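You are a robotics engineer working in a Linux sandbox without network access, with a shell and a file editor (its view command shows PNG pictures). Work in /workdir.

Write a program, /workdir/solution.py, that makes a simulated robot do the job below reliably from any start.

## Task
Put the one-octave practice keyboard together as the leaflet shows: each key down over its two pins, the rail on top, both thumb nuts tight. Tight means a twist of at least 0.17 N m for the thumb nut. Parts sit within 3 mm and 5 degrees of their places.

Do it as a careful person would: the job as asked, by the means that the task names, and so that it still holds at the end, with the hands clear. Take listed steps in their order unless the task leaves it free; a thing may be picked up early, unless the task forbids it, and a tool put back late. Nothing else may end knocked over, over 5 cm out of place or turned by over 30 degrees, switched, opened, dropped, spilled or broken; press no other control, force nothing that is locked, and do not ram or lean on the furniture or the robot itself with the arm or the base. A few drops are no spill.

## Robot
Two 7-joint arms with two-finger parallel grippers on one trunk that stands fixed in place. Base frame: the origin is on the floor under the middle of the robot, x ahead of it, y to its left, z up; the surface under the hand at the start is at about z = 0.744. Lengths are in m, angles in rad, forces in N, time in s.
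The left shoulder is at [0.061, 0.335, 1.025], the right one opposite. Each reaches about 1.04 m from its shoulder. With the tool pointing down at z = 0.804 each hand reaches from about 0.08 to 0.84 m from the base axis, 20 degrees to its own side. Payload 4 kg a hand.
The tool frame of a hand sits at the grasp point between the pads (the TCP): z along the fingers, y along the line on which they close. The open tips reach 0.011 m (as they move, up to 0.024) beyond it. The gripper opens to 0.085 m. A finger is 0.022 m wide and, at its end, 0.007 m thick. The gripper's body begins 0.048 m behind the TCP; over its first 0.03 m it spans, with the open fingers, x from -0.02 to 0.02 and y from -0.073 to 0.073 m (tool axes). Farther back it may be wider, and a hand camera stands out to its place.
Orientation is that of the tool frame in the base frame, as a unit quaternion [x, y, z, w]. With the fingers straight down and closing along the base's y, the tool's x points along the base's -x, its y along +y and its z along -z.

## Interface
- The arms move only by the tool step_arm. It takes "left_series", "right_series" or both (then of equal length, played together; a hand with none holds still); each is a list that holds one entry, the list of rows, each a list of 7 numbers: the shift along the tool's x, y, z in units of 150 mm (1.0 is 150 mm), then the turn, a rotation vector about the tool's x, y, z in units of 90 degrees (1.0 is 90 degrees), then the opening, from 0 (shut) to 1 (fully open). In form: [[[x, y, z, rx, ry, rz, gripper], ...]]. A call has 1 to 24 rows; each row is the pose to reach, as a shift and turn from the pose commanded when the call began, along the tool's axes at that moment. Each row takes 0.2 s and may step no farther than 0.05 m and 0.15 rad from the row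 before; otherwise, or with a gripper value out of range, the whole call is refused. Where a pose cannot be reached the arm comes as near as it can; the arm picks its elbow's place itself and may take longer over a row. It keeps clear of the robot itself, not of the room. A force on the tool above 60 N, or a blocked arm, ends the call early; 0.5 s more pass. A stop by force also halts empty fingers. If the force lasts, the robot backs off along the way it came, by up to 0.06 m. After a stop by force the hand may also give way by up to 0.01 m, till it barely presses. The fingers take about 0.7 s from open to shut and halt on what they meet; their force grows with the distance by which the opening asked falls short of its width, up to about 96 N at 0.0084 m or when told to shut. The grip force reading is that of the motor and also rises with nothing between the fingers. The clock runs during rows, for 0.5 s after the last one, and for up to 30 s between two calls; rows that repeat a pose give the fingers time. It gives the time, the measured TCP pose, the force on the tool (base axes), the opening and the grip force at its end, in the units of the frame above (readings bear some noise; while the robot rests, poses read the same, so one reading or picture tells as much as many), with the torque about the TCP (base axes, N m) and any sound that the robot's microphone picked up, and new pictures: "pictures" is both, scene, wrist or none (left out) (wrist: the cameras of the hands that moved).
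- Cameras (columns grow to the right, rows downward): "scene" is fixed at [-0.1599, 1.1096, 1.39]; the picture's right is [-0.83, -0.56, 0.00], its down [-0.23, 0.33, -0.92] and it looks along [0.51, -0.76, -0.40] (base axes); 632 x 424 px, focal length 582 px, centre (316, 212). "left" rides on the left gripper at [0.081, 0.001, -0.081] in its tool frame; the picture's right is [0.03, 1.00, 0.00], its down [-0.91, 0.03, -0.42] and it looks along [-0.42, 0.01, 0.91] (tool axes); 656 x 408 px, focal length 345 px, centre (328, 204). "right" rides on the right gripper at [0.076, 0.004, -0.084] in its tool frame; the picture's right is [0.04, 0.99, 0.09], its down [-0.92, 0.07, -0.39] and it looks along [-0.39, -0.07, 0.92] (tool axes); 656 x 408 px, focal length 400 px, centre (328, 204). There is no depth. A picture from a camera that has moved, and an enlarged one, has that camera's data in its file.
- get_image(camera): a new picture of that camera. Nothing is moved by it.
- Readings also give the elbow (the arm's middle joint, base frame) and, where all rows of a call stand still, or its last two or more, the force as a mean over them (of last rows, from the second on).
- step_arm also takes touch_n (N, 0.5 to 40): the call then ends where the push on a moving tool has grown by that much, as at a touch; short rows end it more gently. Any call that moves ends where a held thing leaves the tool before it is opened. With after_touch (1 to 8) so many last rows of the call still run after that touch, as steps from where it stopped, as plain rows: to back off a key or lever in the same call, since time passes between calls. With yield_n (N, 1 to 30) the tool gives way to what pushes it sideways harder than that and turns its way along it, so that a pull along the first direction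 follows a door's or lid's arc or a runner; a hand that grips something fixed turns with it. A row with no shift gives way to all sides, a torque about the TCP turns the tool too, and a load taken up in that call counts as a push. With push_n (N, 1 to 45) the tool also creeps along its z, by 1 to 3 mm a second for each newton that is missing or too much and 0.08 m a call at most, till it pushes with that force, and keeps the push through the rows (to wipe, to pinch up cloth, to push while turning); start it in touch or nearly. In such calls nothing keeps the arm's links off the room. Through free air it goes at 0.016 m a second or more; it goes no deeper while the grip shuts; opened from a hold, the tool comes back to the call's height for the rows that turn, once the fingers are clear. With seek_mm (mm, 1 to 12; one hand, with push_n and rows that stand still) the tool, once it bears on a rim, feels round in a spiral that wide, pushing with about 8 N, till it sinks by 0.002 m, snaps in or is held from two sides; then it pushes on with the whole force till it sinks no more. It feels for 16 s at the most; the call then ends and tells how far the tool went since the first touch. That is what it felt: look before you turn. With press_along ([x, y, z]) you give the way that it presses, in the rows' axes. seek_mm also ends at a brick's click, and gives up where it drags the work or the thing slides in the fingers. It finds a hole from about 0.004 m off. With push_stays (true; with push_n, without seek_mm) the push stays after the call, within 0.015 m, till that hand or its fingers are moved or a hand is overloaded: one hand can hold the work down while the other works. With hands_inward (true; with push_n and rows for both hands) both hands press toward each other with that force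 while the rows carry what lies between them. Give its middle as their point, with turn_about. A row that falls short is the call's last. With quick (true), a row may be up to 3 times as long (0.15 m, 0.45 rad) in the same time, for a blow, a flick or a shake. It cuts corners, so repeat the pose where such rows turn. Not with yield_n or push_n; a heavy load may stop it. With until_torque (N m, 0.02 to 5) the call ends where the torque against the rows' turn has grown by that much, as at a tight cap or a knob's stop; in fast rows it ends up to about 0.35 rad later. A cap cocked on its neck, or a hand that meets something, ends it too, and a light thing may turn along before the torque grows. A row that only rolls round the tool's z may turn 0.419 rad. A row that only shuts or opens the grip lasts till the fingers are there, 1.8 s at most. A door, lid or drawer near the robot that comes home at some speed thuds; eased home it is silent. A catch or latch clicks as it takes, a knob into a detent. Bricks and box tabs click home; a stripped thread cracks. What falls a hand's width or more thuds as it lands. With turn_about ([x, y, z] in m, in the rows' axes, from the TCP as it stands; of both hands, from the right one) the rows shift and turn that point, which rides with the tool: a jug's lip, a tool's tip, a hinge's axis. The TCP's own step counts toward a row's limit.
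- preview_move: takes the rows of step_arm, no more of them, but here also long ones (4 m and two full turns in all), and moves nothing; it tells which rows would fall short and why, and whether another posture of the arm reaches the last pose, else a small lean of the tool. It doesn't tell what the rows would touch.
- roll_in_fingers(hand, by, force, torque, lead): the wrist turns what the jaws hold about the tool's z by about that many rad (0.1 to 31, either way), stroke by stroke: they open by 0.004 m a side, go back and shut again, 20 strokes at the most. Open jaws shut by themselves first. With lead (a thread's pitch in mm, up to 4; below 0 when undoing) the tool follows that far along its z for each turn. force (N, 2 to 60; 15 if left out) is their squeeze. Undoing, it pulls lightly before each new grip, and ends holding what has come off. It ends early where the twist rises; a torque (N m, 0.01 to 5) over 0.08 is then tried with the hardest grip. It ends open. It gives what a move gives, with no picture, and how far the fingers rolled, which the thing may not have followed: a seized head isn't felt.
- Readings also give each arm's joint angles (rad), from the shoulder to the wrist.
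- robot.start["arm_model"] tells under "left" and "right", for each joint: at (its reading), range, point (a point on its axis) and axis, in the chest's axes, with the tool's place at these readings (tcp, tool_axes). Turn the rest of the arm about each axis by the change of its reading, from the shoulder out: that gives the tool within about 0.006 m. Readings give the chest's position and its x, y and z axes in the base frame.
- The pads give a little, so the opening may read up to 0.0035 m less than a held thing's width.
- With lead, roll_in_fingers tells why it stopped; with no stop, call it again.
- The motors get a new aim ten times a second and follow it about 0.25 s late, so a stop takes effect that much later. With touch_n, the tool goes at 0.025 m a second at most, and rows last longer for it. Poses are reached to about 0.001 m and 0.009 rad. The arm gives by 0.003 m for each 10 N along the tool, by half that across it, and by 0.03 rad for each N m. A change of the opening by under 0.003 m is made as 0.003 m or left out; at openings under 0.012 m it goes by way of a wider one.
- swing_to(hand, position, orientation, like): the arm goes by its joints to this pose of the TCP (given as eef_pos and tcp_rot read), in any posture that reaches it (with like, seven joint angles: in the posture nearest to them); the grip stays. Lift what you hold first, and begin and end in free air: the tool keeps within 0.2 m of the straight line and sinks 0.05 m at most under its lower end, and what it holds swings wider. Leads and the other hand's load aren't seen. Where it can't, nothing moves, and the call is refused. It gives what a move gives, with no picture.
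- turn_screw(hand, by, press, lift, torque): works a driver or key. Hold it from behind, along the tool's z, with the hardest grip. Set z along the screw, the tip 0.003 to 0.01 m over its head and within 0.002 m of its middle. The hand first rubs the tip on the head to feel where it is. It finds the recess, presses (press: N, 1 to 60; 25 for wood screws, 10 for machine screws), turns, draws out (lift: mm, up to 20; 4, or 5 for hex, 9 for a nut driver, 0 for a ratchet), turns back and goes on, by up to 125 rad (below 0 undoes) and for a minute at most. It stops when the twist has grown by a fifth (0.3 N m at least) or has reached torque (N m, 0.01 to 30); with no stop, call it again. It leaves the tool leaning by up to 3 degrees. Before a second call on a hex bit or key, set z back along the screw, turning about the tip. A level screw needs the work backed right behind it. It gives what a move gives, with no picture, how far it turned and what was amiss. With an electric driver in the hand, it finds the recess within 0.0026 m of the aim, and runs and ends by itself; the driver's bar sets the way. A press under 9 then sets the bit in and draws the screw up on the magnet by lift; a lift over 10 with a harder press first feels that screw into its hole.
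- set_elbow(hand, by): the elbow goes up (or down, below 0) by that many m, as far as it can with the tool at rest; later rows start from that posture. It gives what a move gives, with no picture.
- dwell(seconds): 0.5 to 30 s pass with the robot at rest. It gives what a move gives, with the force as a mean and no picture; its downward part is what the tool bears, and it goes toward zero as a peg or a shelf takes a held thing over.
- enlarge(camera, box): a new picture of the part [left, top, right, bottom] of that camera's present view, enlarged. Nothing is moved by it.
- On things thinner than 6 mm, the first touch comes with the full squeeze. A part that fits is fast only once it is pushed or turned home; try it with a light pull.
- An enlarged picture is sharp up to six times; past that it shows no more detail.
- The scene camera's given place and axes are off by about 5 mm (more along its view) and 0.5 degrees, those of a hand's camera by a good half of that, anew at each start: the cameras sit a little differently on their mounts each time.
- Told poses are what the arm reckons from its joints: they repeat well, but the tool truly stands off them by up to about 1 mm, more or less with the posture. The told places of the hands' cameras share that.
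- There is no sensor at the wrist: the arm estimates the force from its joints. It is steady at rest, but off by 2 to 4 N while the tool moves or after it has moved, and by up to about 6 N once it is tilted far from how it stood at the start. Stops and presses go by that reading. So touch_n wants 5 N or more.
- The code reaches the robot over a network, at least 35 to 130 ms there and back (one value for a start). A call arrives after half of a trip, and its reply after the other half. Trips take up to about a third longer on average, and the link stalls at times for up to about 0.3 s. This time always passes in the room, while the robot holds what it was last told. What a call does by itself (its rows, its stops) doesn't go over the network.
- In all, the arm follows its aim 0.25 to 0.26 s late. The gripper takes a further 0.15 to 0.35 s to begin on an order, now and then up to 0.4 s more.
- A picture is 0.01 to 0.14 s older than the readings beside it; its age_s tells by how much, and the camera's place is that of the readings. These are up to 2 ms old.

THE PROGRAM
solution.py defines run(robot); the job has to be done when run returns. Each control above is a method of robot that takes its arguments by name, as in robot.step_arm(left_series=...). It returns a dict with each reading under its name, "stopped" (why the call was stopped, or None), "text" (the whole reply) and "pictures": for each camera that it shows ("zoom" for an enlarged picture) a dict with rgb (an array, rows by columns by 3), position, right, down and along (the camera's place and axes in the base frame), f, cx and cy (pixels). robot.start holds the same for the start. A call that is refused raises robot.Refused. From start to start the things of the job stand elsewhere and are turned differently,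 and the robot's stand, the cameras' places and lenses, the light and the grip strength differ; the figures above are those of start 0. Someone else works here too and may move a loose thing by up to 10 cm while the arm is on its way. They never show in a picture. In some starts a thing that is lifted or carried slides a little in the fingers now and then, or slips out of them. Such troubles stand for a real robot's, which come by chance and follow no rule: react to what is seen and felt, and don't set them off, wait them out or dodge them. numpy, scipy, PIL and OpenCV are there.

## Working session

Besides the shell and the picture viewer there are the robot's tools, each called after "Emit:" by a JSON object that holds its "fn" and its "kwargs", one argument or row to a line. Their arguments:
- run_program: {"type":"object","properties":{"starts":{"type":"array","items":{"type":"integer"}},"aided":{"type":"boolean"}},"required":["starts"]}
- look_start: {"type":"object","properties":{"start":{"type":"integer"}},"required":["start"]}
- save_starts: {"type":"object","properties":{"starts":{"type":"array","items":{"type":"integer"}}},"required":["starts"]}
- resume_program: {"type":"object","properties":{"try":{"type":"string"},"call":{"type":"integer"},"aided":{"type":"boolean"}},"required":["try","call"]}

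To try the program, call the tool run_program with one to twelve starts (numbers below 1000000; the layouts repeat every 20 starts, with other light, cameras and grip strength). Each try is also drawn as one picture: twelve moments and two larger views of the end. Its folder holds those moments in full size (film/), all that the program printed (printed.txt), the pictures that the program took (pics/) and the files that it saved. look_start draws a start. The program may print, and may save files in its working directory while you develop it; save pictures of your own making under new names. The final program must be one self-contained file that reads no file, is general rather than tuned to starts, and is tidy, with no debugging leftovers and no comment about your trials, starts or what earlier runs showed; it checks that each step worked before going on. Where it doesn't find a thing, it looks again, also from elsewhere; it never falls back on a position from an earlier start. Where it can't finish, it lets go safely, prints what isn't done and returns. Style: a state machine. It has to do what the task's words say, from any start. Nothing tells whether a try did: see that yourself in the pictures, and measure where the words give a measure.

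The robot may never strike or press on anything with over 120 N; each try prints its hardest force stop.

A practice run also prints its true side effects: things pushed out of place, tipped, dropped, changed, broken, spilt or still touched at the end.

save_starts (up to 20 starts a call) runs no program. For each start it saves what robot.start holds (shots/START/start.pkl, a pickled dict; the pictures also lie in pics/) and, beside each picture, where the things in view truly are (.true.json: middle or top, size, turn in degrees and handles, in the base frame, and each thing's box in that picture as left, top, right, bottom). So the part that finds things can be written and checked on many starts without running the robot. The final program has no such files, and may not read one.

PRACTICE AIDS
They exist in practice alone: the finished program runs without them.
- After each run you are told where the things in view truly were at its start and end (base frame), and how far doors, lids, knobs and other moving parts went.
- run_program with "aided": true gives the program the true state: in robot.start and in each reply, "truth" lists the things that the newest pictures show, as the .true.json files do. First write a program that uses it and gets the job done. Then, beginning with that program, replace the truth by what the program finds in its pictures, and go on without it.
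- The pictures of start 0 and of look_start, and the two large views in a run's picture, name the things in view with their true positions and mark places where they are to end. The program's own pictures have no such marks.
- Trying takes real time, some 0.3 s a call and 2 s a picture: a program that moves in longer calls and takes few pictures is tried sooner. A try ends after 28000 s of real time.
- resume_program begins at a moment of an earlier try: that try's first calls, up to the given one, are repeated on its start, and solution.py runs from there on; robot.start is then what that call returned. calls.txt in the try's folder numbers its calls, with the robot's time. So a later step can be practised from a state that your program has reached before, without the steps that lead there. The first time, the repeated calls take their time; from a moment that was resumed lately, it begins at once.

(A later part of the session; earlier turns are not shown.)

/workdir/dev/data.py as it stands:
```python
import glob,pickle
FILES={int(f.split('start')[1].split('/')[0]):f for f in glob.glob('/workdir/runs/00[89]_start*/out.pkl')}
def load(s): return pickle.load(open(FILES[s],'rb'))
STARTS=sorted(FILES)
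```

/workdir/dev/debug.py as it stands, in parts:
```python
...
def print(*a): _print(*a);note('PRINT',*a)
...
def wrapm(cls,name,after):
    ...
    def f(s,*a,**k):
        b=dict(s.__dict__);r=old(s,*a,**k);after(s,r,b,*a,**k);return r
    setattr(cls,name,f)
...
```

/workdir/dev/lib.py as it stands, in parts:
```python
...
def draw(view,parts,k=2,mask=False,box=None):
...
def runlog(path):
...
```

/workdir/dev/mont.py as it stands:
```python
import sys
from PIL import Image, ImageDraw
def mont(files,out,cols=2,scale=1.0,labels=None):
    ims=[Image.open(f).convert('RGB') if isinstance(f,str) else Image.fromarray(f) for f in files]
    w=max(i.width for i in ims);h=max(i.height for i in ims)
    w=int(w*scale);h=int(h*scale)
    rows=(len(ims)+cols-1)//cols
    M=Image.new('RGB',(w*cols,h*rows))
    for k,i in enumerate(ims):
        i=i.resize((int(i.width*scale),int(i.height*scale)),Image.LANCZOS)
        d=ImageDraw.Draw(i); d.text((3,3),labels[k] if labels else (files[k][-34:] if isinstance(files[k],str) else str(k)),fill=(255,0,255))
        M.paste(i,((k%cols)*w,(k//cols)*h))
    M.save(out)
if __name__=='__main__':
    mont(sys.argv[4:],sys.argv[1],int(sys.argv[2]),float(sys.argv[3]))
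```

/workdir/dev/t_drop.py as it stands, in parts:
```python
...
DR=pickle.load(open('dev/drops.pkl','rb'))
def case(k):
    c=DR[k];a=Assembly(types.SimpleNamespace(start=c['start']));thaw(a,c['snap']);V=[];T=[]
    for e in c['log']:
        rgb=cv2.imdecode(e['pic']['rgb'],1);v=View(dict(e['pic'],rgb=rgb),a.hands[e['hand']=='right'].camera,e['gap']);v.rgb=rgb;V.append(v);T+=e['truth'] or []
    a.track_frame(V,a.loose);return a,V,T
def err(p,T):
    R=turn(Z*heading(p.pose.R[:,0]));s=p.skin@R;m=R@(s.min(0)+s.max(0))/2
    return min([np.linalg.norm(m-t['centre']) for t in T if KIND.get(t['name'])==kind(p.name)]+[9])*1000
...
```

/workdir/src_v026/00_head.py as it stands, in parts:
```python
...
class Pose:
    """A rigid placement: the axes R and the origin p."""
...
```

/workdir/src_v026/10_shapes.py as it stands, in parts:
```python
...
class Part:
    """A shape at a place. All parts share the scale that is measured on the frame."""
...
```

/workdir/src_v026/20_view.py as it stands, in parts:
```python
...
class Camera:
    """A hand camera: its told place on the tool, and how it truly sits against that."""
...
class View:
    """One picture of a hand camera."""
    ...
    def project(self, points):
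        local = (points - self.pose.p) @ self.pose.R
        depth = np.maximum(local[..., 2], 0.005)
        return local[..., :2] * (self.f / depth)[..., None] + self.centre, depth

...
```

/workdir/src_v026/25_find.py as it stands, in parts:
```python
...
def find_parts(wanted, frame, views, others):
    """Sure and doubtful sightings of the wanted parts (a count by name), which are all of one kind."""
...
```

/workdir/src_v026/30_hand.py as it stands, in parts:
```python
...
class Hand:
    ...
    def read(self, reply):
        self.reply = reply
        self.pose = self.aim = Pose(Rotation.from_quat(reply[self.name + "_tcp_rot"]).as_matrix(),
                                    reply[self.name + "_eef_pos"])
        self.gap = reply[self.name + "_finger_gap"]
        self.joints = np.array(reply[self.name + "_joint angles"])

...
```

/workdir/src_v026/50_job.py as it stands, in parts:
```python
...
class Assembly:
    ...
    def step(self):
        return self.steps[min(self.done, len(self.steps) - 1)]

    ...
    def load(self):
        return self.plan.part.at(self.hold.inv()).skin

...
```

View /workdir/pics/a.png

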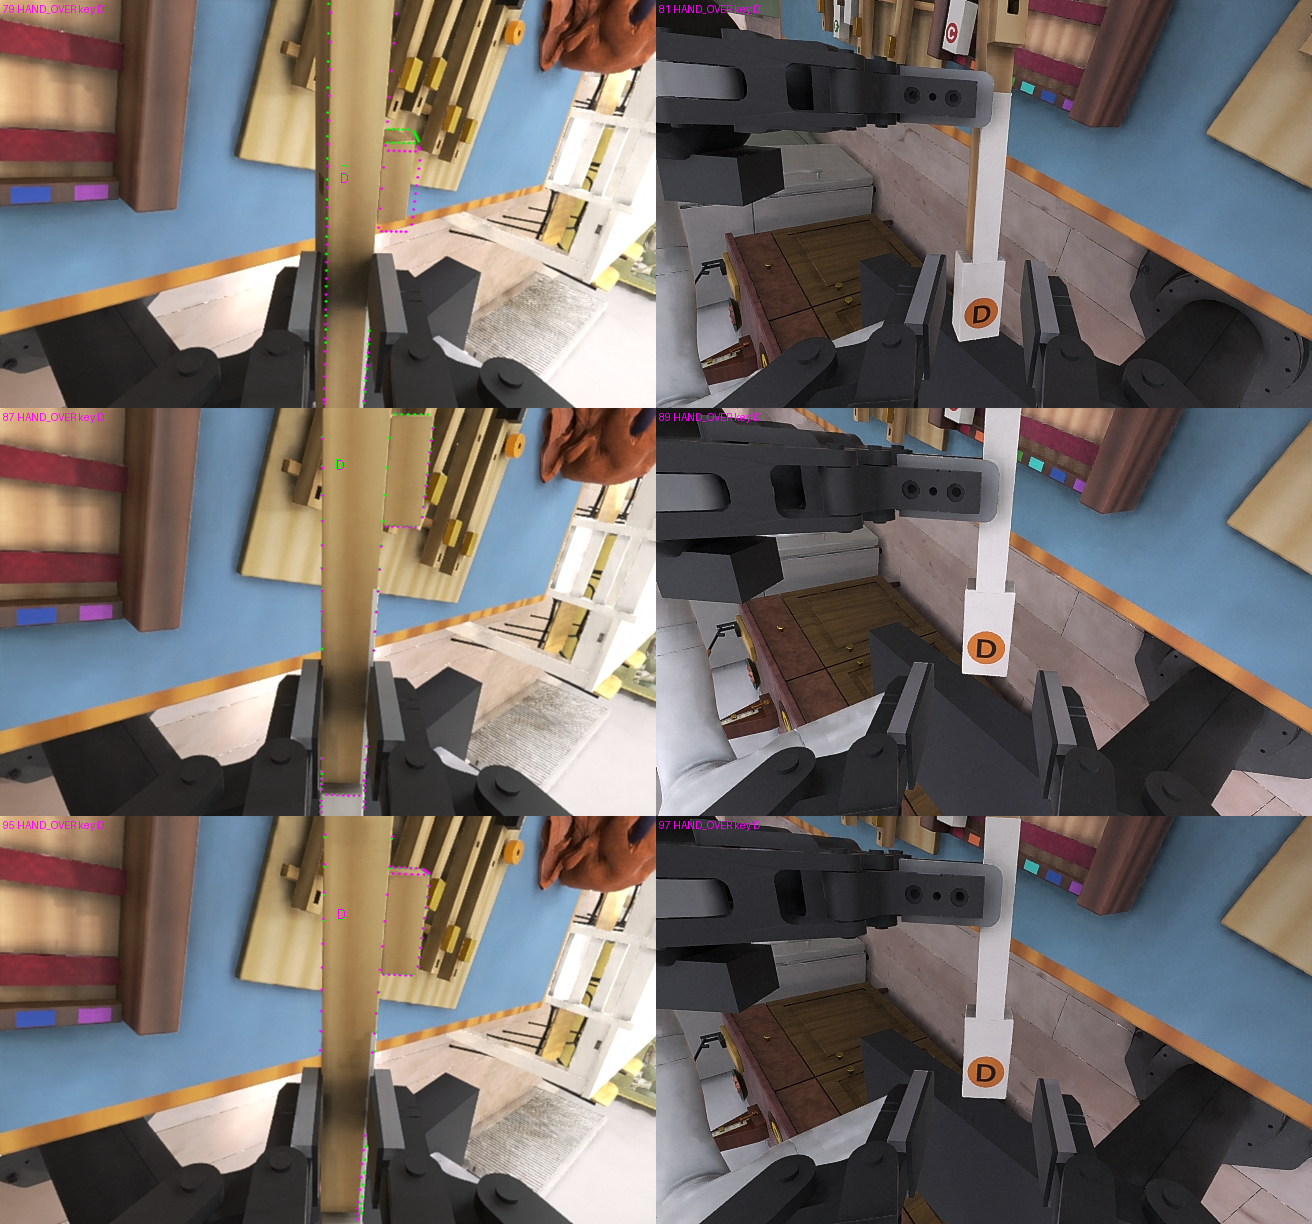

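```bash
cd /workdir; grep -E "DROP|PRINT|plan|close pic|MAKE_ROOM|scan pic" runs/027_start16/log.txt | tail -24 | cut -c1-190
```

```text
 537 1104.8     plan B(467 69 804 h10 t67 q0.81) left cost 0.04 x -62 rot [-1.57  0.    0.  ] slant 0.00 open 26.3 THEN B(417 6 889 h0 t45 q0.00) right cost 0.00 x 35 rot [0. 0. 0.] slant 0.
 542 1119.1     close pic 130 B(467 70 805 h10 t66 q0.00) sup 0.79 col 1.00
 554 1137.3     close pic 133 B(418 5 888 h-0 t44 q0.00) sup 0.79 col 1.00
 572 1166.1 MAKE_ROOM black key left of B
 594 1242.0     scan pic 140 [ 0.42 -0.04  0.76] new gone hints
 594 1242.0 MAKE_ROOM black key left of B
 609 1294.4     scan pic 143 [ 0.45 -0.05  0.76] new gone hints
 609 1294.4 MAKE_ROOM black key left of B
 623 1348.8     scan pic 146 [ 0.45 -0.05  0.76] new gone hints black(461 99 797 h11 t84 q0.51)
 623 1348.8 MAKE_ROOM black key left of B
 637 1400.1     scan pic 149 [ 0.45 -0.06  0.75] new gone hints
 637 1400.1 MAKE_ROOM black key left of B
 655 1457.5     scan pic 152 [ 0.48 -0.06  0.75] new gone hints
 655 1457.5 MAKE_ROOM black key left of B
 670 1507.4     scan pic 155 [ 0.45 -0.06  0.75] new gone hints
 670 1507.4 MAKE_ROOM black key left of B
 684 1551.0     scan pic 158 [ 0.48 -0.06  0.75] new gone hints
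 684 1551.0 MAKE_ROOM black key left of B
 698 1595.7     scan pic 161 [ 0.45 -0.06  0.75] new gone hints
 698 1595.7 MAKE_ROOM black key left of B
 712 1644.4     scan pic 164 [ 0.45 -0.06  0.75] new gone hints
 712 1644.4 MAKE_ROOM black key left of B
 718 1681.0 PRINT GIVE UP
 718 1681.0 PRINT DONE 11 pics 165 real 2457 cpu 529
```

```bash
cd /workdir && grep -E "DROP|PRINT|plan|close pic|MAKE_ROOM|roll_in|lower" runs/027_start17/log.txt | awk '/DROP right thumb/{f=1} f' | grep -v "lower False" | cut -c1-170 | head -40
```

```text
 545 1042.2 DROP right thumb nut 0.41 [ -21.15 -301.74  124.15]
 552 1055.0     plan nut(462 -217 750 h0 t0 q0.78) right cost 0.06 x 0 rot [0.   0.52 0.  ] slant 0.00 open 35.3  
 558 1068.5     close pic 137 nut(462 -218 748 h-0 t0 q0.00) sup 0.69 col 0.98
 570 1084.1     lower True [-0.15 -0.58 -0.3   2.95 -0.26  1.06] [-0.2, 0.2, 0.7]
 583 1173.2     roll_in_fingers  ['fingers rolled: 13.998', 'strokes: 6'] [[0.5175, -0.0259, 0.8353]]
 584 1236.0     roll_in_fingers  ['fingers rolled: 13.788', 'strokes: 5'] [[0.5176, -0.0261, 0.8339]]
 585 1286.0     roll_in_fingers the twist at the wrist rose to the torque asked for ['fingers rolled: 6.493', 'strokes: 5'] [[0.5175, -0.0264, 0.834]]
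 586 1297.7     roll_in_fingers the twist at the wrist rose to the torque asked for ['fingers rolled: 0.017', 'strokes: 2'] [[0.5171, -0.0263, 0.8345]]
 592 1305.0 PRINT right thumb nut, TIGHTEN: the nut is not tight on the rail
 744 1613.1     plan nut(505 -449 746 h0 t0 q0.84) right cost 0.12 x 0 rot [ 0.   -1.05  0.  ] slant 0.00 open 35.3  
 751 1631.9     close pic 204 nut(506 -450 745 h-0 t0 q0.00) sup 0.88 col 1.00
 797 1758.7 PRINT right thumb nut, SEAT: the part does not go down
 939 2014.8     plan nut(506 -450 746 h0 t0 q0.88) right cost 0.12 x 0 rot [0. 0. 0.] slant 0.00 open 35.3  
 946 2033.0     close pic 276 nut(507 -450 746 h-0 t0 q0.00) sup 0.88 col 1.00
 994 2178.3 PRINT right thumb nut, SEAT: the part does not go down
1104 2381.4     roll_in_fingers the grip shut on nothing ['fingers rolled: 0.017', 'strokes: 1'] [[0.5178, -0.0265, 0.8404]]
1110 2389.9 PRINT right thumb nut, TIGHTEN: the nut is not tight on the rail
1248 2665.7     plan nut(509 -452 746 h0 t0 q0.89) right cost 0.27 x 0 rot [0.   1.05 0.  ] slant 0.00 open 35.3  
1255 2682.2     close pic 392 nut(509 -451 745 h0 t0 q0.00) sup 0.84 col 1.00
1259 2689.1 PRINT right thumb nut, TAKE: the fingers did not close on the part
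1389 2905.6     plan nut(563 -475 745 h0 t0 q0.87) right cost 0.06 x 0 rot [0.   0.52 0.  ] slant 0.00 open 35.3  
1396 2925.2     close pic 454 nut(563 -475 745 h0 t0 q0.00) sup 0.86 col 1.00
1445 3054.6 PRINT right thumb nut, SEAT: the part does not go down
1452 3069.6 PRINT GIVE UP
1452 3069.6 PRINT DONE 13 pics 465 real 5734 cpu 357
```

```bash
cd /workdir; awk '$1>=570 && $1<=600' runs/027_start17/log.txt | cut -c1-170; grep "seated pic" runs/027_start17/log.txt | awk '$1>600' | cut -c1-120 | head -8; awk '$1>=1085 && $1<=1110' runs/027_start17/log.txt | grep -E "seated|frame pic" | cut -c1-130; echo; echo post-tighten checks; for f in runs/02[4-7]_*/log.txt; do grep -A2 "strokes: 2" $f | grep -E "seated" | sed 's/.*nut//' ; done | awk '{gsub(/[][]/,""); print $3, $6, $7}' | sort -n | tail -12
```

```text
 570 1084.1     lower True [-0.15 -0.58 -0.3   2.95 -0.26  1.06] [-0.2, 0.2, 0.7]
 572 1087.6 CHECK right thumb nut
 573 1088.3     frame pic 140 True [-0.36  0.04  0.14 -0.02  0.   -0.95] 0.76
 573 1088.3     seated pic 140 nut [0.58 0.1  4.33] [ 0.58  0.1  -4.32] 0.60 col 1.00
 573 1088.3 HOLD_FRAME right thumb nut
 577 1100.2     step_arm stopped in row 6 (left hand): the force on the tool changed by as much as was asked; the commanded pose now li [] [[0.4912, 0.1738, 0.8116]]
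 578 1101.9 TIGHTEN right thumb nut
 580 1108.7     frame pic 141 True [ 0.42 -0.03 -0.41 -0.33 -1.1   0.59] 0.88
 580 1108.7     seated pic 141 nut [0.39 0.18 4.81] [ 0.39 -0.18 -4.77] 0.66 col 0.74
 583 1173.2     roll_in_fingers  ['fingers rolled: 13.998', 'strokes: 6'] [[0.5175, -0.0259, 0.8353]]
 584 1236.0     roll_in_fingers  ['fingers rolled: 13.788', 'strokes: 5'] [[0.5176, -0.0261, 0.8339]]
 585 1286.0     roll_in_fingers the twist at the wrist rose to the torque asked for ['fingers rolled: 6.493', 'strokes: 5'] [[0.5175, -0.0264, 0.834]]
 586 1297.7     roll_in_fingers the twist at the wrist rose to the torque asked for ['fingers rolled: 0.017', 'strokes: 2'] [[0.5171, -0.0263, 0.8345]]
 589 1301.2     frame pic 142 True [ 0.05 -0.28  0.06  0.46  0.09 -1.44] 0.91
 589 1301.2     seated pic 142 nut [0.4  0.15 4.69] [ 0.4  -0.15 -4.67] 0.69 col 0.98
 590 1302.6     SHORT left [0.49 0.17 0.87] [-0.4  -0.5  -5.51  3.8  -2.55 -1.66] [0.579, 0.649, 0.705, 1.822, -0.888, 1.068, 0.702]
 592 1305.0 PRINT right thumb nut, TIGHTEN: the nut is not tight on the rail
 592 1305.0 SETBACK
 592 1305.0 RECOVER right thumb nut
 592 1305.0 SURVEY right thumb nut
 600 1317.8     frame pic 145 True [-0.6  -0.59  0.26 -1.05  1.41 -0.52] 0.80
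 600 1317.8     seated pic 145 nut [0.5  0.22 9.65] [ 0.5   0.22 -9.65] 0.69 col 1.00
 600 1317.8     scan pic 145 [ 0.52 -0.03  0.81] new gone hints
 607 1335.9     seated pic 148 nut [ 0.35  0.31 10.7 ] [  0.35  -0.31 -10.7 ] 0.79 col 1.00
 614 1353.9     seated pic 151 nut [ 0.64  0.1  10.25] [  0.64   0.1  -10.24] 0.71 col 1.00
 621 1370.2     seated pic 154 nut [0.72 0.31 8.88] [ 0.72  0.31 -8.88] 0.79 col 1.00
 634 1401.1     seated pic 157 nut [ 0.02  0.04 10.68] [  0.02  -0.04 -10.68] 0.72 col 1.00
 640 1410.7     seated pic 160 nut [0.42 0.08 9.88] [ 0.42 -0.08 -9.88] 0.68 col 1.00
 654 1442.6     seated pic 166 nut [0.66 0.2  9.1 ] [ 0.66  0.2  -9.1 ] 0.74 col 1.00
 660 1451.1     seated pic 169 nut [0.38 0.34 9.48] [ 0.38  0.34 -9.46] 0.79 col 1.00
 667 1466.2     seated pic 172 nut [0.52 0.45 9.09] [ 0.52  0.45 -9.08] 0.74 col 1.00
1089 2341.5     frame pic 325 True [-0.63  0.01  0.09  0.78  0.26  0.37] 0.85
1089 2341.5     seated pic 325 nut [0.68 0.15 9.75] [ 0.68  0.15 -9.75] 0.69 col 1.00
1095 2351.5     frame pic 328 True [ 0.45  0.02 -0.21 -0.36  0.38 -1.31] 0.80
1095 2351.5     seated pic 328 nut [0.33 0.8  7.24] [ 0.33  0.8  -7.24] 0.69 col 1.00
1101 2364.1     frame pic 329 True [ 0.91  0.61 -0.07  0.08 -1.24  1.76] 0.88
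1101 2364.1     seated pic 329 nut [ 0.3   0.22 10.35] [  0.3   -0.22 -10.32] 0.70 col 0.83
1107 2386.9     frame pic 330 True [ 1.07 -0.19 -0.43  0.09  1.15  1.39] 0.76
1107 2386.9     seated pic 330 nut [0.77 0.6  3.88] [ 0.77 -0.6  -3.85] 0.69 col 0.96

post-tighten checks
0.61 0.61 0.85
0.69 -0.69 0.85
0.73 0.72 0.85
0.75 0.74 0.86
0.79 0.79 0.86
0.83 0.83 0.81
0.94 0.94 0.88
1. 0.99 0.85
1. 1. 0.83
1.12 1.1 0.80
1.51 1.47 0.86
4.69 -4.67 0.69
```

```bash
cd /workdir && cat dev/crop.py | head -20; python dev/crop.py 4 3 55 027_start17:137 027_start17:137o 027_start17:140 027_start17:142 027_start17:204 027_start17:204o 027_start17:138 027_start17:145
```

```text
exec(open('/workdir/dev/lib.py').read())
# crop.py cols scale halfsize RUN:idx ...   crops round the last marked non-frame part (o suffix = overlay)
cols,k,h=int(sys.argv[1]),float(sys.argv[2]),int(sys.argv[3]);C={};ims=[];L=[]
for a in sys.argv[4:]:
    r,i=a.split(':');o=i.endswith('o');i=int(i.rstrip('o'))
    if r not in C:C[r]=runlog(r)
    v=C[r][i];P=[p for p in v.parts if p.name!='frame']
    u=v.project(P[-1].pose.p if P else v.tool(Z*.03))[0];u=np.clip(u,h,[656-h,408-h]).astype(int)
    ims.append(draw(v,v.parts if o else [],k,box=[u[0]-h,u[1]-h,u[0]+h,u[1]+h]));L.append(a+' '+v.tag)
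mont(ims,'/workdir/pics/a.png',cols,labels=L)
```

View /workdir/pics/a.png

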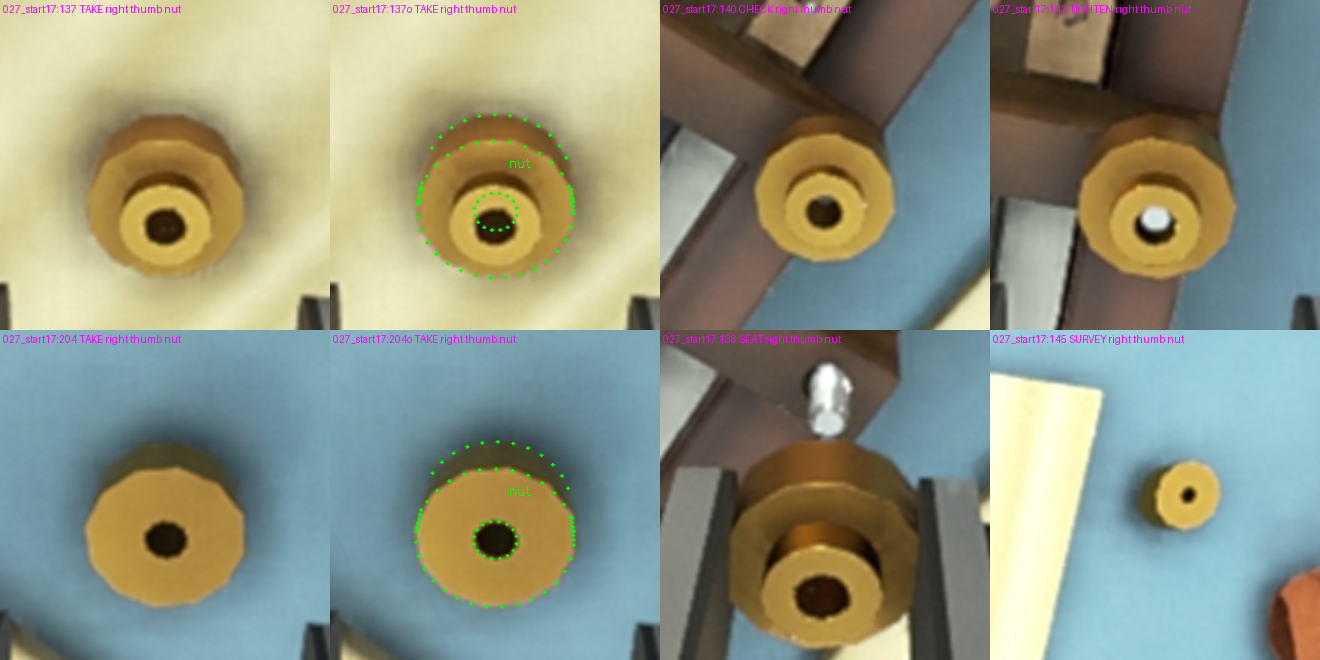

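```bash
cd /workdir; grep -H "TIP" runs/027_*/log.txt | cut -c1-170; for s in 3 19; do echo == $s; grep -E "DROP|PRINT|plan|close pic|MAKE_ROOM" runs/027_start$s/log.txt | awk '/DROP left thumb/{f=1} f' | cut -c1-140 | head -14; done; echo; grep -h -A1 "DROP.*nut" /dev/null; for s in 0 4 7 8 9 10 11; do grep -E "DROP.*nut|plan.* nut\(" runs/027_start$s/log.txt | sed 's/ slant.*//' | cut -c1-110 | awk -v s=$s '/DROP/{f=1;next} f{print s,$0;f=0}'; done
```

```text
== 3
 697 1535.0 DROP left thumb nut 0.85 [-23.92   0.46 123.64]
 738 1632.4     plan nut(253 475 823 h89 t91 q0.73) left cost 2.47 x 0 rot [-0.75  1.57  0.  ] slant 0.00 open 34.1  
 744 1646.7 PRINT left thumb nut, TAKE: the part is no longer where it was
 744 1646.7     plan nut(255 522 800 h88 t88 q0.67) left cost 1.99 x 0 rot [-0.6   1.57  0.  ] slant 0.00 open 34.1  
 749 1651.8 PRINT left thumb nut, TAKE: the part is no longer where it was
 787 1757.8 PRINT left thumb nut, SURVEY: the arm does not get there
 816 1840.2 PRINT left thumb nut, SURVEY: the arm does not get there
 837 1905.7     plan nut(247 529 816 h90 t87 q0.70) left cost 2.95 x 0 rot [-0.6   1.57  0.  ] slant 0.00 open 30.1  
 843 1923.7 PRINT left thumb nut, TAKE: the part is no longer where it was
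 866 1989.5 MAKE_ROOM left thumb nut
 866 1989.5 PRINT left thumb nut, MAKE_ROOM: there is no way to grip the part
 894 2069.5 MAKE_ROOM left thumb nut
 894 2069.5 PRINT left thumb nut, MAKE_ROOM: there is no way to grip the part
 912 2103.9 MAKE_ROOM left thumb nut
== 19
 687 1573.0 DROP left thumb nut 0.63 [-15.9  -34.29 122.68]
 822 1804.7 MAKE_ROOM left thumb nut
 822 1804.7     plan ASIDE nut(467 -169 779 h-130 t79 q0.61) right cost 7.14 x 0 rot [-1.8   1.57  0.  ] slant 0.00 open 30.9 [ 0.44 -0.53  
 828 1820.5 PRINT left thumb nut, TAKE: the part is no longer where it was
 967 2066.7     plan nut(564 -135 790 h177 t50 q0.58) left cost 0.37 x 0 rot [0.   1.57 0.  ] slant 0.00 open 34.9  
 973 2081.9 PRINT left thumb nut, TAKE: the part is no longer where it was
1099 2306.8 MAKE_ROOM left thumb nut
1099 2306.8     plan ASIDE nut(457 -158 790 h48 t152 q0.68) right cost 8.01 x 0 rot [ 0.   -1.05 -2.25] slant 0.00 open 34.9 [ 0.44 -0.53  0
1105 2319.2 PRINT left thumb nut, TAKE: the part is no longer where it was
1239 2551.1     plan nut(454 -161 781 h1 t99 q0.69) right cost 2.75 x 0 rot [-0.75  1.57  0.  ] slant 0.00 open 34.9  
1245 2566.9 PRINT left thumb nut, TAKE: the part is no longer where it was
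1376 2800.6 MAKE_ROOM left thumb nut
1376 2800.6     plan ASIDE nut(566 -86 794 h-4 t132 q0.66) right cost 7.71 x 0 rot [-2.1   1.57  0.  ] slant 0.00 open 34.9 [ 0.44 -0.53  0.
1382 2816.5 PRINT left thumb nut, TAKE: the part is no longer where it was

0  684 1692.7     plan nut(469 -257 752 h0 t0 q0.83) right cost 0.06 x 0 rot [0.   0.52 0.  ]
0  770 1991.8     plan nut(562 -134 743 h0 t0 q0.92) right cost 0.06 x 0 rot [0.   0.52 0.  ]
4  755 1556.0     plan nut(664 -364 734 h0 t0 q0.93) right cost 0.07 x 0 rot [0. 0. 0.]
4  877 1915.9     plan ASIDE nut(525 -54 784 h-171 t90 q0.83) left cost 5.85 x 0 rot [-1.2   1.57  0.  ]
7  670 1563.1     plan nut(459 -273 743 h0 t0 q0.87) right cost 0.04 x 0 rot [0. 0. 0.]
7  746 1867.4     plan nut(487 -6 777 h0 t0 q0.80) left cost 0.05 x 0 rot [0. 0. 0.]
8  589 1217.3     plan nut(580 -220 746 h0 t0 q0.85) right cost 0.03 x 0 rot [0. 0. 0.]
8  684 1605.5     plan nut(540 -36 798 h106 t53 q0.69) right cost 1.98 x 0 rot [-0.6   1.57  0.  ]
9  616 1266.5     plan nut(631 -477 746 h0 t0 q0.75) right cost 0.09 x 0 rot [0.   0.52 0.  ]
9  691 1597.2     plan nut(575 79 806 h0 t0 q0.85) left cost 0.08 x 0 rot [0. 0. 0.]
10  624 1264.9     plan nut(552 -149 749 h0 t0 q0.93) right cost 0.04 x 0 rot [0. 0. 0.]
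10  690 1557.3     plan nut(460 202 794 h0 t0 q0.93) left cost 0.61 x 0 rot [0. 0. 0.]
11  663 1424.1     plan nut(456 -105 740 h0 t0 q0.94) right cost 0.01 x 0 rot [0. 0. 0.]
11  725 1733.7     plan nut(413 84 794 h0 t0 q0.88) left cost 0.02 x 0 rot [0. 0. 0.]
```

```bash
cd /workdir && awk '$1>=697 && $1<=720' runs/027_start3/log.txt | grep "scan pic" | cut -c1-170; awk '$1>=687 && $1<=712' runs/027_start19/log.txt | grep "scan pic" | cut -c1-170; grep -E "DROP.*nut|scan pic" runs/027_start4/log.txt | awk '/DROP/{n=3} n>0{print;n--}' | cut -c1-150;  cat dev/lib.py | head -50; cat dev/t_111.py | head -20; cat dev/mkdrops.py dev/t_drop.py
```

```text
 705 1552.3     scan pic 164 [0.43 0.1  0.86] new gone hints nut(527 71 805 h-93 t78 q0.43)
 718 1583.6     scan pic 167 [0.52 0.07 0.81] new gone hints
 696 1583.8     scan pic 178 [ 0.46 -0.1   0.86] new gone hints nut(558 -84 782 h-146 t15 q0.41)
 702 1594.1     scan pic 181 [ 0.56 -0.08  0.79] new gone hints nut(565 -48 811 h180 t89 q0.43)
 708 1605.2     scan pic 184 [ 0.57 -0.04  0.81] new gone hints
 749 1548.6 DROP right thumb nut 0.41 [  52.08 -269.54  124.75]
 755 1556.0     scan pic 190 [ 0.53 -0.26  0.86] new gone hints
 819 1829.7     scan pic 202 [ 0.6  -0.28  0.73] new gone hints
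 854 1878.7 DROP left thumb nut 0.52 [ 47.67 -87.11 123.92]
 862 1887.6     scan pic 212 [ 0.54 -0.08  0.86] new gone hints
 877 1915.9     scan pic 215 [ 0.54 -0.04  0.78] new gone hints
import glob,sys,os,pickle,time
os.environ.setdefault('OPENBLAS_NUM_THREADS','1')
sys.path.insert(0,'/workdir/dev')
for _f in sorted(glob.glob('/workdir/src/*.py')): exec(compile(open(_f).read(),_f,'exec'))
from data import *
from mont import mont
np.set_printoptions(precision=2,suppress=True,linewidth=170)
def setup(s):
    d=load(s);st=d['start'];cams={}
    for n in('left','right'):
        cams[n]=Camera(Pose(Rotation.from_quat(st[n+'_tcp_rot']).as_matrix(),st[n+'_eef_pos']).inv()@told_pose(st['pictures'][n]))
    V=[]
    for v in d['views']:
        w=View(v['pic'],cams[v['hand']],v['gap']);w.tag=v['tag'];w.hand=v['hand'];w.rgb=v['pic']['rgb'];V.append(w)
    T=[]
    for t in d['truth']:
        if not any(u['name']==t['name'] and np.linalg.norm(np.subtract(u['centre'],t['centre']))<.006 for u in T):T.append(t)
    return V,cams,T
def true_frame(T):
    t=[t for t in T if t['name']=='keyboard frame'][0];R=turn(Z*np.radians(t['yaw']+90));k=t['size'][1]/.280
    return Part('frame',Pose(R,np.array([*t['centre'][:2],t['foot_top_z'][0]])+R@mm(20.7,0,0)*k),k)
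def draw(view,parts,k=2,mask=False,box=None):
    im=cv2.resize(view.rgb,None,fx=k,fy=k,interpolation=cv2.INTER_CUBIC)
    if mask:
        c,_=cv2.findContours(cv2.resize(view.free,None,fx=k,fy=k),cv2.RETR_LIST,cv2.CHAIN_APPROX_SIMPLE);cv2.drawContours(im,c,-1,(255,0,0),1)
    for i,p in enumerate(parts):
        col=[(0,255,0),(255,0,255),(0,255,255),(255,0,0)][i%4]
        for u in view.project(visible_edges(p,view,parts)[0])[0]: cv2.circle(im,tuple(int(x) for x in ((u+.5)*k-.5)*16),int(8+4*k),col,-1,cv2.LINE_AA,4)
        u=view.project(p.pose.p)[0]*k
        if abs(u).max()<5000:cv2.putText(im,p.name,(int(u[0])+12,int(u[1])),0,.45,col,1)
    if box is not None: im=np.ascontiguousarray(im[int(box[1]*k):int(box[3]*k),int(box[0]*k):int(box[2]*k)])
    return im
def calibrated(s):
    V,cams,T=setup(s);c=pickle.load(open('/workdir/dev/cal.pkl','rb'))[s]
    for n in cams: cams[n].error=Pose(*c[1][n])
    for v in V: v.place()
    return V,cams,T,Part('frame',Pose(*c[0][:2]),c[0][2])
def true_part(t,k,name=None):
    off={'white key':17,'black key':-5.5,'key rail':0,'thumb nut':0}[t['name']]
    nm={'white key':'D','black key':'black','key rail':'rail','thumb nut':'nut'}[t['name']]
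    R=turn(Z*np.radians(t['yaw']+(0 if nm=='rail' else 90)))
    return Part(name or nm,Pose(R,np.array(t['centre'])-Z*t['size'][2]/2+R@mm(off,0,0)*k),k)
def runlog(path):
    d=pickle.load(open('/workdir/runs/'+path+'/out.pkl','rb'));cams={}
    for n,(m,e) in d['cams'].items(): cams[n]=Camera(Pose(*m));cams[n].error=Pose(*e)
    V=[]
    for e in d['log']:
        if e['pic']['rgb'].ndim<3: e['pic']['rgb']=cv2.imdecode(e['pic']['rgb'],1)
        v=View(e['pic'],cams[e['hand']],e['gap']);v.tag=e['tag'];v.hand=e['hand'];v.rgb=e['pic']['rgb'];v.truth=e.get('truth')
        v.parts=[Part(n,Pose(R,p),k) for n,R,p,k in e['parts']];V.append(v)
exec(open('dev/lib.py').read())
exec(open('dev/debug.py').read())
import types;View.n=0;LOG.append(dict(parts=[]))
def state(run,call):
    d=pickle.load(open('runs/%s/out.pkl'%run,'rb'));st=dict(d['start'],pictures=d['pictures'])
    a=Assembly(types.SimpleNamespace(start=st));thaw(a,d['snaps'][call]);return a
if __name__=='__main__' and len(sys.argv)>1:
    V=runlog('022_start111');a=state('022_start111',186)
    for W in (V[48:51],V[57:60]):
      for roll in (1.15,-1.15):
        p=Part('F',Pose(turn(Z*.05)@turn(X*roll),mm(425,220,737)),a.frame.scale)
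        p,q=settle(p,W,[a.frame]);print(desc(p),q,support(p,W,[a.frame]))
        if q>.45:
          for v in W:
            s,m=visible_spots(p,v,[a.frame]);c,r=np.rint(v.project(s)[0]).astype(int).T
            for k in set(m): print('  ',k,(m==k).sum(),((v.materials[:,r,c][:,m==k]+1)/2).mean(1),v.image[r,c][m==k].mean(0),v.level)
exec(open('dev/t_111.py').read().split("if __name__")[0])
import re
KIND={'white key':'w','black key':'b','key rail':'r','thumb nut':'n'}
def kind(n): return 'w' if n in STICKER_HUE else n[0]
out=[]
for run in sys.argv[1:]:
    d=pickle.load(open('runs/%s/out.pkl'%run,'rb'));L=open('runs/%s/log.txt'%run).read().split('\n')
    for i,l in enumerate(L):
        if 'DROP' in l:
            call=int(l.split()[0]);pics=[]
            for m in L[i:]:
                if 'CHOOSE' in m:break
                if 'scan pic' in m: pics.append(int(re.search(r'scan pic (\d+)',m)[1]))
            if not pics: continue
            out.append(dict(run=run,call=call,snap=d['snaps'][call],cams=d['cams'],start=dict(d['start'],pictures={k:dict(v,rgb=None) for k,v in d['pictures'].items()}),pic=pics[0],scans=len(pics),log=d['log'][pics[0]-2:pics[0]+1]))
pickle.dump(out,open('dev/drops.pkl','wb'));print(len(out))
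exec(open('dev/t_111.py').read().split("if __name__")[0])
KIND={'white key':'w','black key':'b','key rail':'r','thumb nut':'n'}
def kind(n): return 'w' if n in STICKER_HUE else n[0]
DR=pickle.load(open('dev/drops.pkl','rb'))
def case(k):
    c=DR[k];a=Assembly(types.SimpleNamespace(start=c['start']));thaw(a,c['snap']);V=[];T=[]
    for e in c['log']:
        rgb=cv2.imdecode(e['pic']['rgb'],1);v=View(dict(e['pic'],rgb=rgb),a.hands[e['hand']=='right'].camera,e['gap']);v.rgb=rgb;V.append(v);T+=e['truth'] or []
    a.track_frame(V,a.loose);return a,V,T
def err(p,T):
    R=turn(Z*heading(p.pose.R[:,0]));s=p.skin@R;m=R@(s.min(0)+s.max(0))/2
    return min([np.linalg.norm(m-t['centre']) for t in T if KIND.get(t['name'])==kind(p.name)]+[9])*1000
def pr(p): return 'q%.2f e%.0f pitch%.0f roll%.0f'%(p.certainty,p.e,np.degrees(np.arcsin(p.pose.R[2,0])),np.degrees(np.arctan2(p.pose.R[2,1],p.pose.R[2,2])))
def one(k):
    a,V,T=case(k);t=time.time();S,D=find_parts(Counter([a.step.name]),a.frame,V,a.loose)
    for p in S+D:p.e=err(p,T)
    return (S and S[0].e<6 and len(S)==1 and S[0].certainty>.68),'%d %s:%d %s n%d |'%(k,DR[k]['run'][1:].replace('_start','/'),DR[k]['pic'],a.step.name,DR[k]['scans'])+' '.join(['SURE '+pr(p) for p in S]+['d '+pr(p) for p in D[:1]])+' %.0fs'%(time.time()-t)
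if sys.argv[0].endswith('t_drop.py'):
    from multiprocessing import Pool
    with Pool(2) as p:
        for ok,t in p.imap(one,[int(a) for a in sys.argv[1:]] or range(len(DR))):
            if not ok or sys.argv[1:]:print(t)
```

```bash
cd /workdir && cat > dev/t_n1.py <<'E'
exec(open('dev/lib.py').read())
ims=[];L=[]
for run,idx,p in (('027_start3',(162,163,164),(.397,.115,.784)),('027_start19',(176,177,178),(.469,-.096,.798)),('027_start4',(188,189,190),None),('027_start17',(133,134,135),(.462,-.217,.76))):
    V=runlog(run)
    for i in idx:
        v=V[i];T=[t for t in v.truth if t['name']=='thumb nut']
        if i==idx[0]:print(run,[(t['centre'],t['size']) for t in T])
        q=np.array(p or min(T,key=lambda t:abs(t['centre'][1]+.26))['centre'])
        u=np.clip(v.project(q)[0],40,[616,368]).astype(int)
        ims.append(draw(v,[],2.5,box=[u[0]-40,u[1]-40,u[0]+40,u[1]+40]));L.append('%s:%d'%(run,i))
mont(ims,'pics/a.png',6,labels=L)
E
python dev/t_n1.py
```

```text
bash:  8580 Killed                     python dev/t_n1.py
```

View /workdir/pics/a.png

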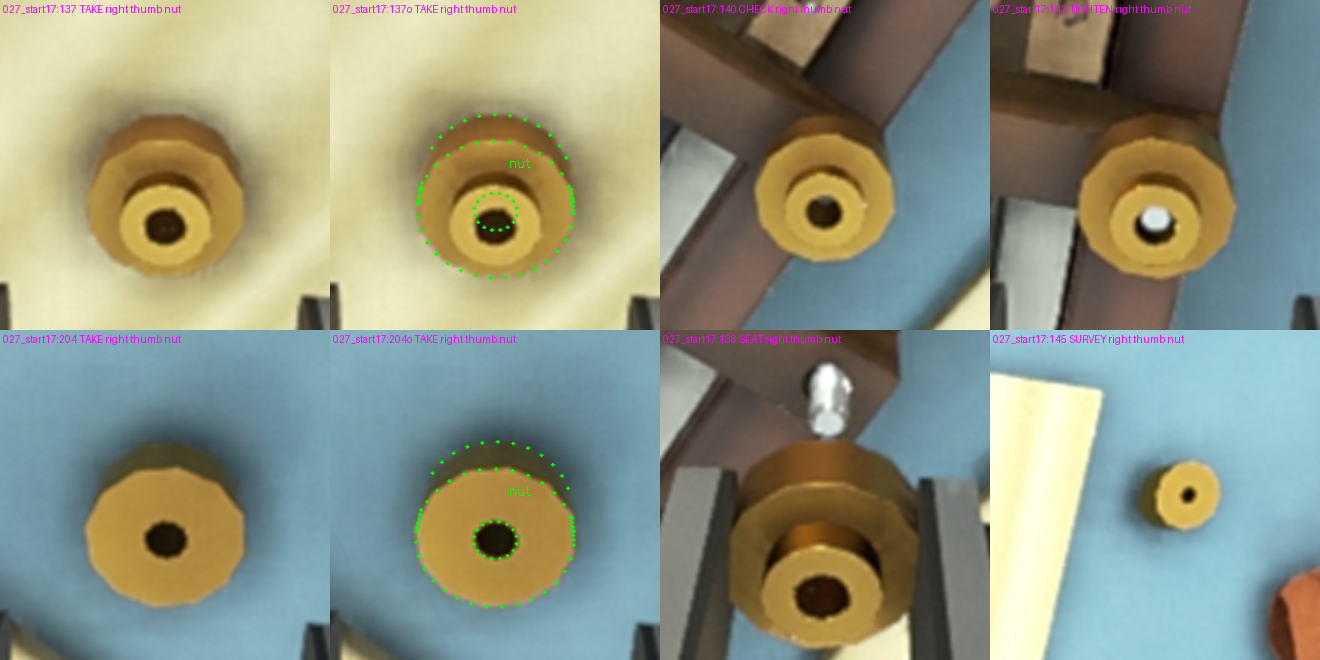

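```bash
cd /workdir && python - <<'E'
s=open('dev/lib.py').read()
i=s.index('def runlog');j=s.index('return V',i)+len('return V')
s=s[:i]+'''class runlog:
    def __init__(s,path):
        s.d=pickle.load(open('/workdir/runs/'+path+'/out.pkl','rb'));s.cams={}
        for n,(m,e) in s.d['cams'].items(): s.cams[n]=Camera(Pose(*m));s.cams[n].error=Pose(*e)
    def __len__(s): return len(s.d['log'])
    def __getitem__(s,i):
        if isinstance(i,slice): return [s[k] for k in range(len(s))[i]]
        e=s.d['log'][i];pic=dict(e['pic'])
        if pic['rgb'].ndim<3: pic['rgb']=cv2.imdecode(pic['rgb'],1)
        v=View(pic,s.cams[e['hand']],e['gap']);v.tag=e['tag'];v.hand=e['hand'];v.rgb=pic['rgb'];v.truth=e.get('truth')
        v.parts=[Part(n,Pose(R,p),k) for n,R,p,k in e['parts']];return v'''+s[j:]
open('dev/lib.py','w').write(s)
d=open('dev/debug.py').read()
d=d.replace("b=dict(s.__dict__);r=old","b=dict(s.__dict__);b['loose']=list(b.get('loose',[]));r=old")
open('dev/debug.py','w').write(d)
E
python dev/t_n1.py
```

```text
027_start3 [([0.397, 0.115, 0.784], [0.024, 0.024, 0.014]), ([0.421, 0.009, 0.802], [0.024, 0.024, 0.014])]
027_start19 [([0.453, -0.154, 0.8], [0.025, 0.025, 0.015]), ([0.469, -0.096, 0.798], [0.025, 0.025, 0.015])]
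027_start4 [([0.664, -0.364, 0.74], [0.024, 0.024, 0.014]), ([0.596, -0.279, 0.741], [0.024, 0.024, 0.014])]
027_start17 [([0.505, -0.449, 0.751], [0.025, 0.025, 0.015]), ([0.462, -0.218, 0.759], [0.025, 0.025, 0.015])]
```

View /workdir/pics/a.png

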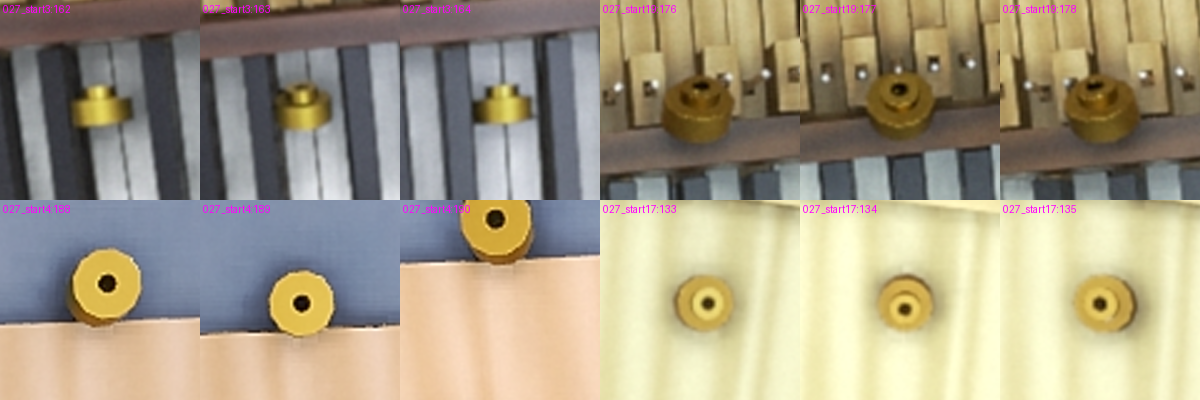

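```bash
cd /workdir && python dev/mkdrops.py $(cd runs; ls -d 027_* 025_*) && timeout 560 python dev/t_drop.py 2>&1 | cut -c1-170
```

```text
114
5 25/1:122 B n1 |SURE q0.80 e6 pitch8 roll80 5s
6 25/1:141 rail n20 |d q0.82 e1 pitch-0 roll89 13s
7 25/1:238 nut n1 |SURE q0.81 e9000 pitch0 roll0 0s
15 25/19:224 F n3 |SURE q0.75 e2 pitch-0 roll0 SURE q0.74 e30 pitch2 roll-172 10s
16 25/3:20 C n1 | 35s
25 25/4:95 black n20 |SURE q0.87 e6 pitch-18 roll-169 2s
34 27/0:26 D n8 | 23s
36 27/0:142 black n3 |d q0.61 e4 pitch1 roll-159 31s
37 27/0:174 rail n3 |d q0.85 e1 pitch-0 roll91 9s
47 27/11:48 black n1 |SURE q0.63 e2 pitch-13 roll-137 d q0.61 e2 pitch-12 roll-136 27s
52 27/11:142 rail n1 | 4s
56 27/15:47 D n9 |d q0.61 e2 pitch-0 roll-170 50s
59 27/16:59 black n1 |SURE q0.65 e3 pitch3 roll-151 d q0.53 e7 pitch1 roll-178 17s
63 27/17:58 F n1 |SURE q0.89 e7 pitch-3 roll126 6s
65 27/17:86 black n1 |SURE q0.81 e7 pitch-26 roll177 2s
72 27/19:129 rail n9 |d q0.81 e2 pitch-17 roll98 4s
74 27/19:178 nut n20 | 1s
75 27/3:25 C n1 |d q0.42 e52 pitch-12 roll-174 32s
77 27/3:88 black n1 |SURE q0.63 e1 pitch0 roll-180 d q0.39 e40 pitch3 roll-63 27s
83 27/4:41 C n1 |SURE q0.63 e3 pitch-1 roll-37 d q0.55 e210 pitch-2 roll-156 6s
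91 27/4:212 nut n1 |SURE q0.67 e5 pitch0 roll91 3s
100 27/8:43 E n3 |SURE q0.85 e7 pitch-3 roll-107 d q0.42 e11 pitch-6 roll65 13s
103 27/8:108 black n2 |d q0.61 e4 pitch-4 roll-179 22s
106 27/8:160 nut n6 |d q0.44 e91 pitch0 roll13 2s
107 27/9:32 black n1 |SURE q0.67 e6 pitch-15 roll150 13s
110 27/9:100 black n1 |SURE q0.68 e2 pitch2 roll-175 d q0.38 e45 pitch1 roll17 34s
111 27/9:126 rail n6 |d q0.84 e2 pitch-9 roll91 9s
```

```bash
cd /workdir && cat > dev/t_nut.py <<'E'
exec(open('dev/t_drop.py').read())
def one(k):
    a,V,T=case(k);t=time.time();out=[]
    for r in range(5):
        S,D=find_parts(Counter([a.step.name]),a.frame,V,a.loose)
        out.append('+'.join('q%.2f e%.0f t%.0f'%(p.certainty,min(err(p,T),999),np.degrees(np.arccos(np.clip(p.pose.R[2,2],-1,1)))) for p in S) or '-')
    return '%d %s:%d | '%(k,DR[k]['run'][1:].replace('_start','/'),DR[k]['pic'])+' | '.join(out)+' %.0fs'%((time.time()-t)/5)
if sys.argv[0].endswith('t_nut.py'):
  from multiprocessing import Pool
  with Pool(2) as p:
    for t in p.imap(one,[int(a) for a in sys.argv[1:]] or [k for k in range(len(DR)) if DR[k]['snap']['done']>12]):print(t)
E
python dev/t_nut.py
```

```text
7 25/1:238 | q0.81 e999 t0 | q0.80 e999 t0 | q0.80 e999 t0 | q0.82 e999 t0 | q0.77 e999 t0 1s
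8 25/1:250 | q0.93 e1 t0 | q0.92 e1 t0 | q0.92 e1 t0 | q0.93 e1 t0 | q0.93 e1 t0 0s
38 27/0:194 | q0.81 e0 t0 | q0.83 e0 t0 | q0.82 e0 t0 | q0.84 e0 t0 | q0.83 e0 t0 0s
39 27/0:211 | q0.92 e1 t0 | q0.91 e1 t0 | q0.92 e1 t0 | q0.91 e1 t0 | q0.91 e1 t0 0s
44 27/10:147 | q0.94 e1 t0 | q0.93 e1 t0 | q0.93 e1 t0 | q0.93 e1 t0 | q0.94 e0 t0 0s
45 27/10:159 | q0.93 e1 t0 | q0.93 e1 t0 | q0.94 e1 t0 | q0.94 e1 t0 | q0.94 e1 t0 0s
53 27/11:156 | q0.94 e1 t0 | q0.94 e1 t0 | q0.94 e1 t0 | q0.95 e1 t0 | q0.95 e1 t0 0s
54 27/11:168 | q0.89 e1 t0 | q0.88 e1 t0 | q0.89 e1 t0 | q0.89 e1 t0 | q0.89 e1 t0 0s
67 27/17:135 | q0.77 e2 t0 | q0.77 e2 t0 | q0.76 e2 t0 | q0.77 e2 t0 | q0.77 e2 t0 1s
73 27/19:166 | q0.73 e4 t0 | q0.78 e4 t0 | q0.77 e4 t0 | q0.79 e4 t0 | q0.77 e5 t0 1s
74 27/19:178 | - | - | - | - | - 1s
81 27/3:147 | q0.90 e0 t0 | q0.92 e0 t0 | q0.92 e0 t0 | q0.91 e0 t0 | q0.93 e0 t0 0s
82 27/3:164 | - | - | - | - | - 2s
90 27/4:190 | q0.93 e1 t0 | q0.93 e1 t0 | q0.93 e1 t0 | q0.93 e1 t0 | q0.93 e1 t0 0s
91 27/4:212 | - | q0.70 e1 t93 | q0.67 e5 t91 | q0.81 e1 t89 | q0.68 e5 t91 1s
97 27/7:167 | q0.85 e2 t0 | q0.87 e2 t0 | q0.85 e2 t0 | q0.85 e2 t0 | q0.88 e2 t0 0s
98 27/7:184 | q0.80 e1 t0 | q0.79 e1 t0 | q0.82 e1 t0 | q0.81 e1 t0 | q0.82 e1 t0 1s
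105 27/8:148 | q0.85 e2 t0 | q0.88 e2 t0 | q0.87 e2 t0 | q0.84 e2 t0 | q0.84 e1 t0 0s
106 27/8:160 | - | - | - | - | - 1s
112 27/9:155 | q0.73 e2 t0 | q0.75 e2 t0 | q0.73 e2 t0 | q0.73 e2 t0 | q0.75 e2 t0 1s
113 27/9:172 | q0.86 e2 t0 | q0.85 e2 t0 | q0.85 e2 t0 | q0.86 e2 t0 | q0.86 e2 t0 0s
```

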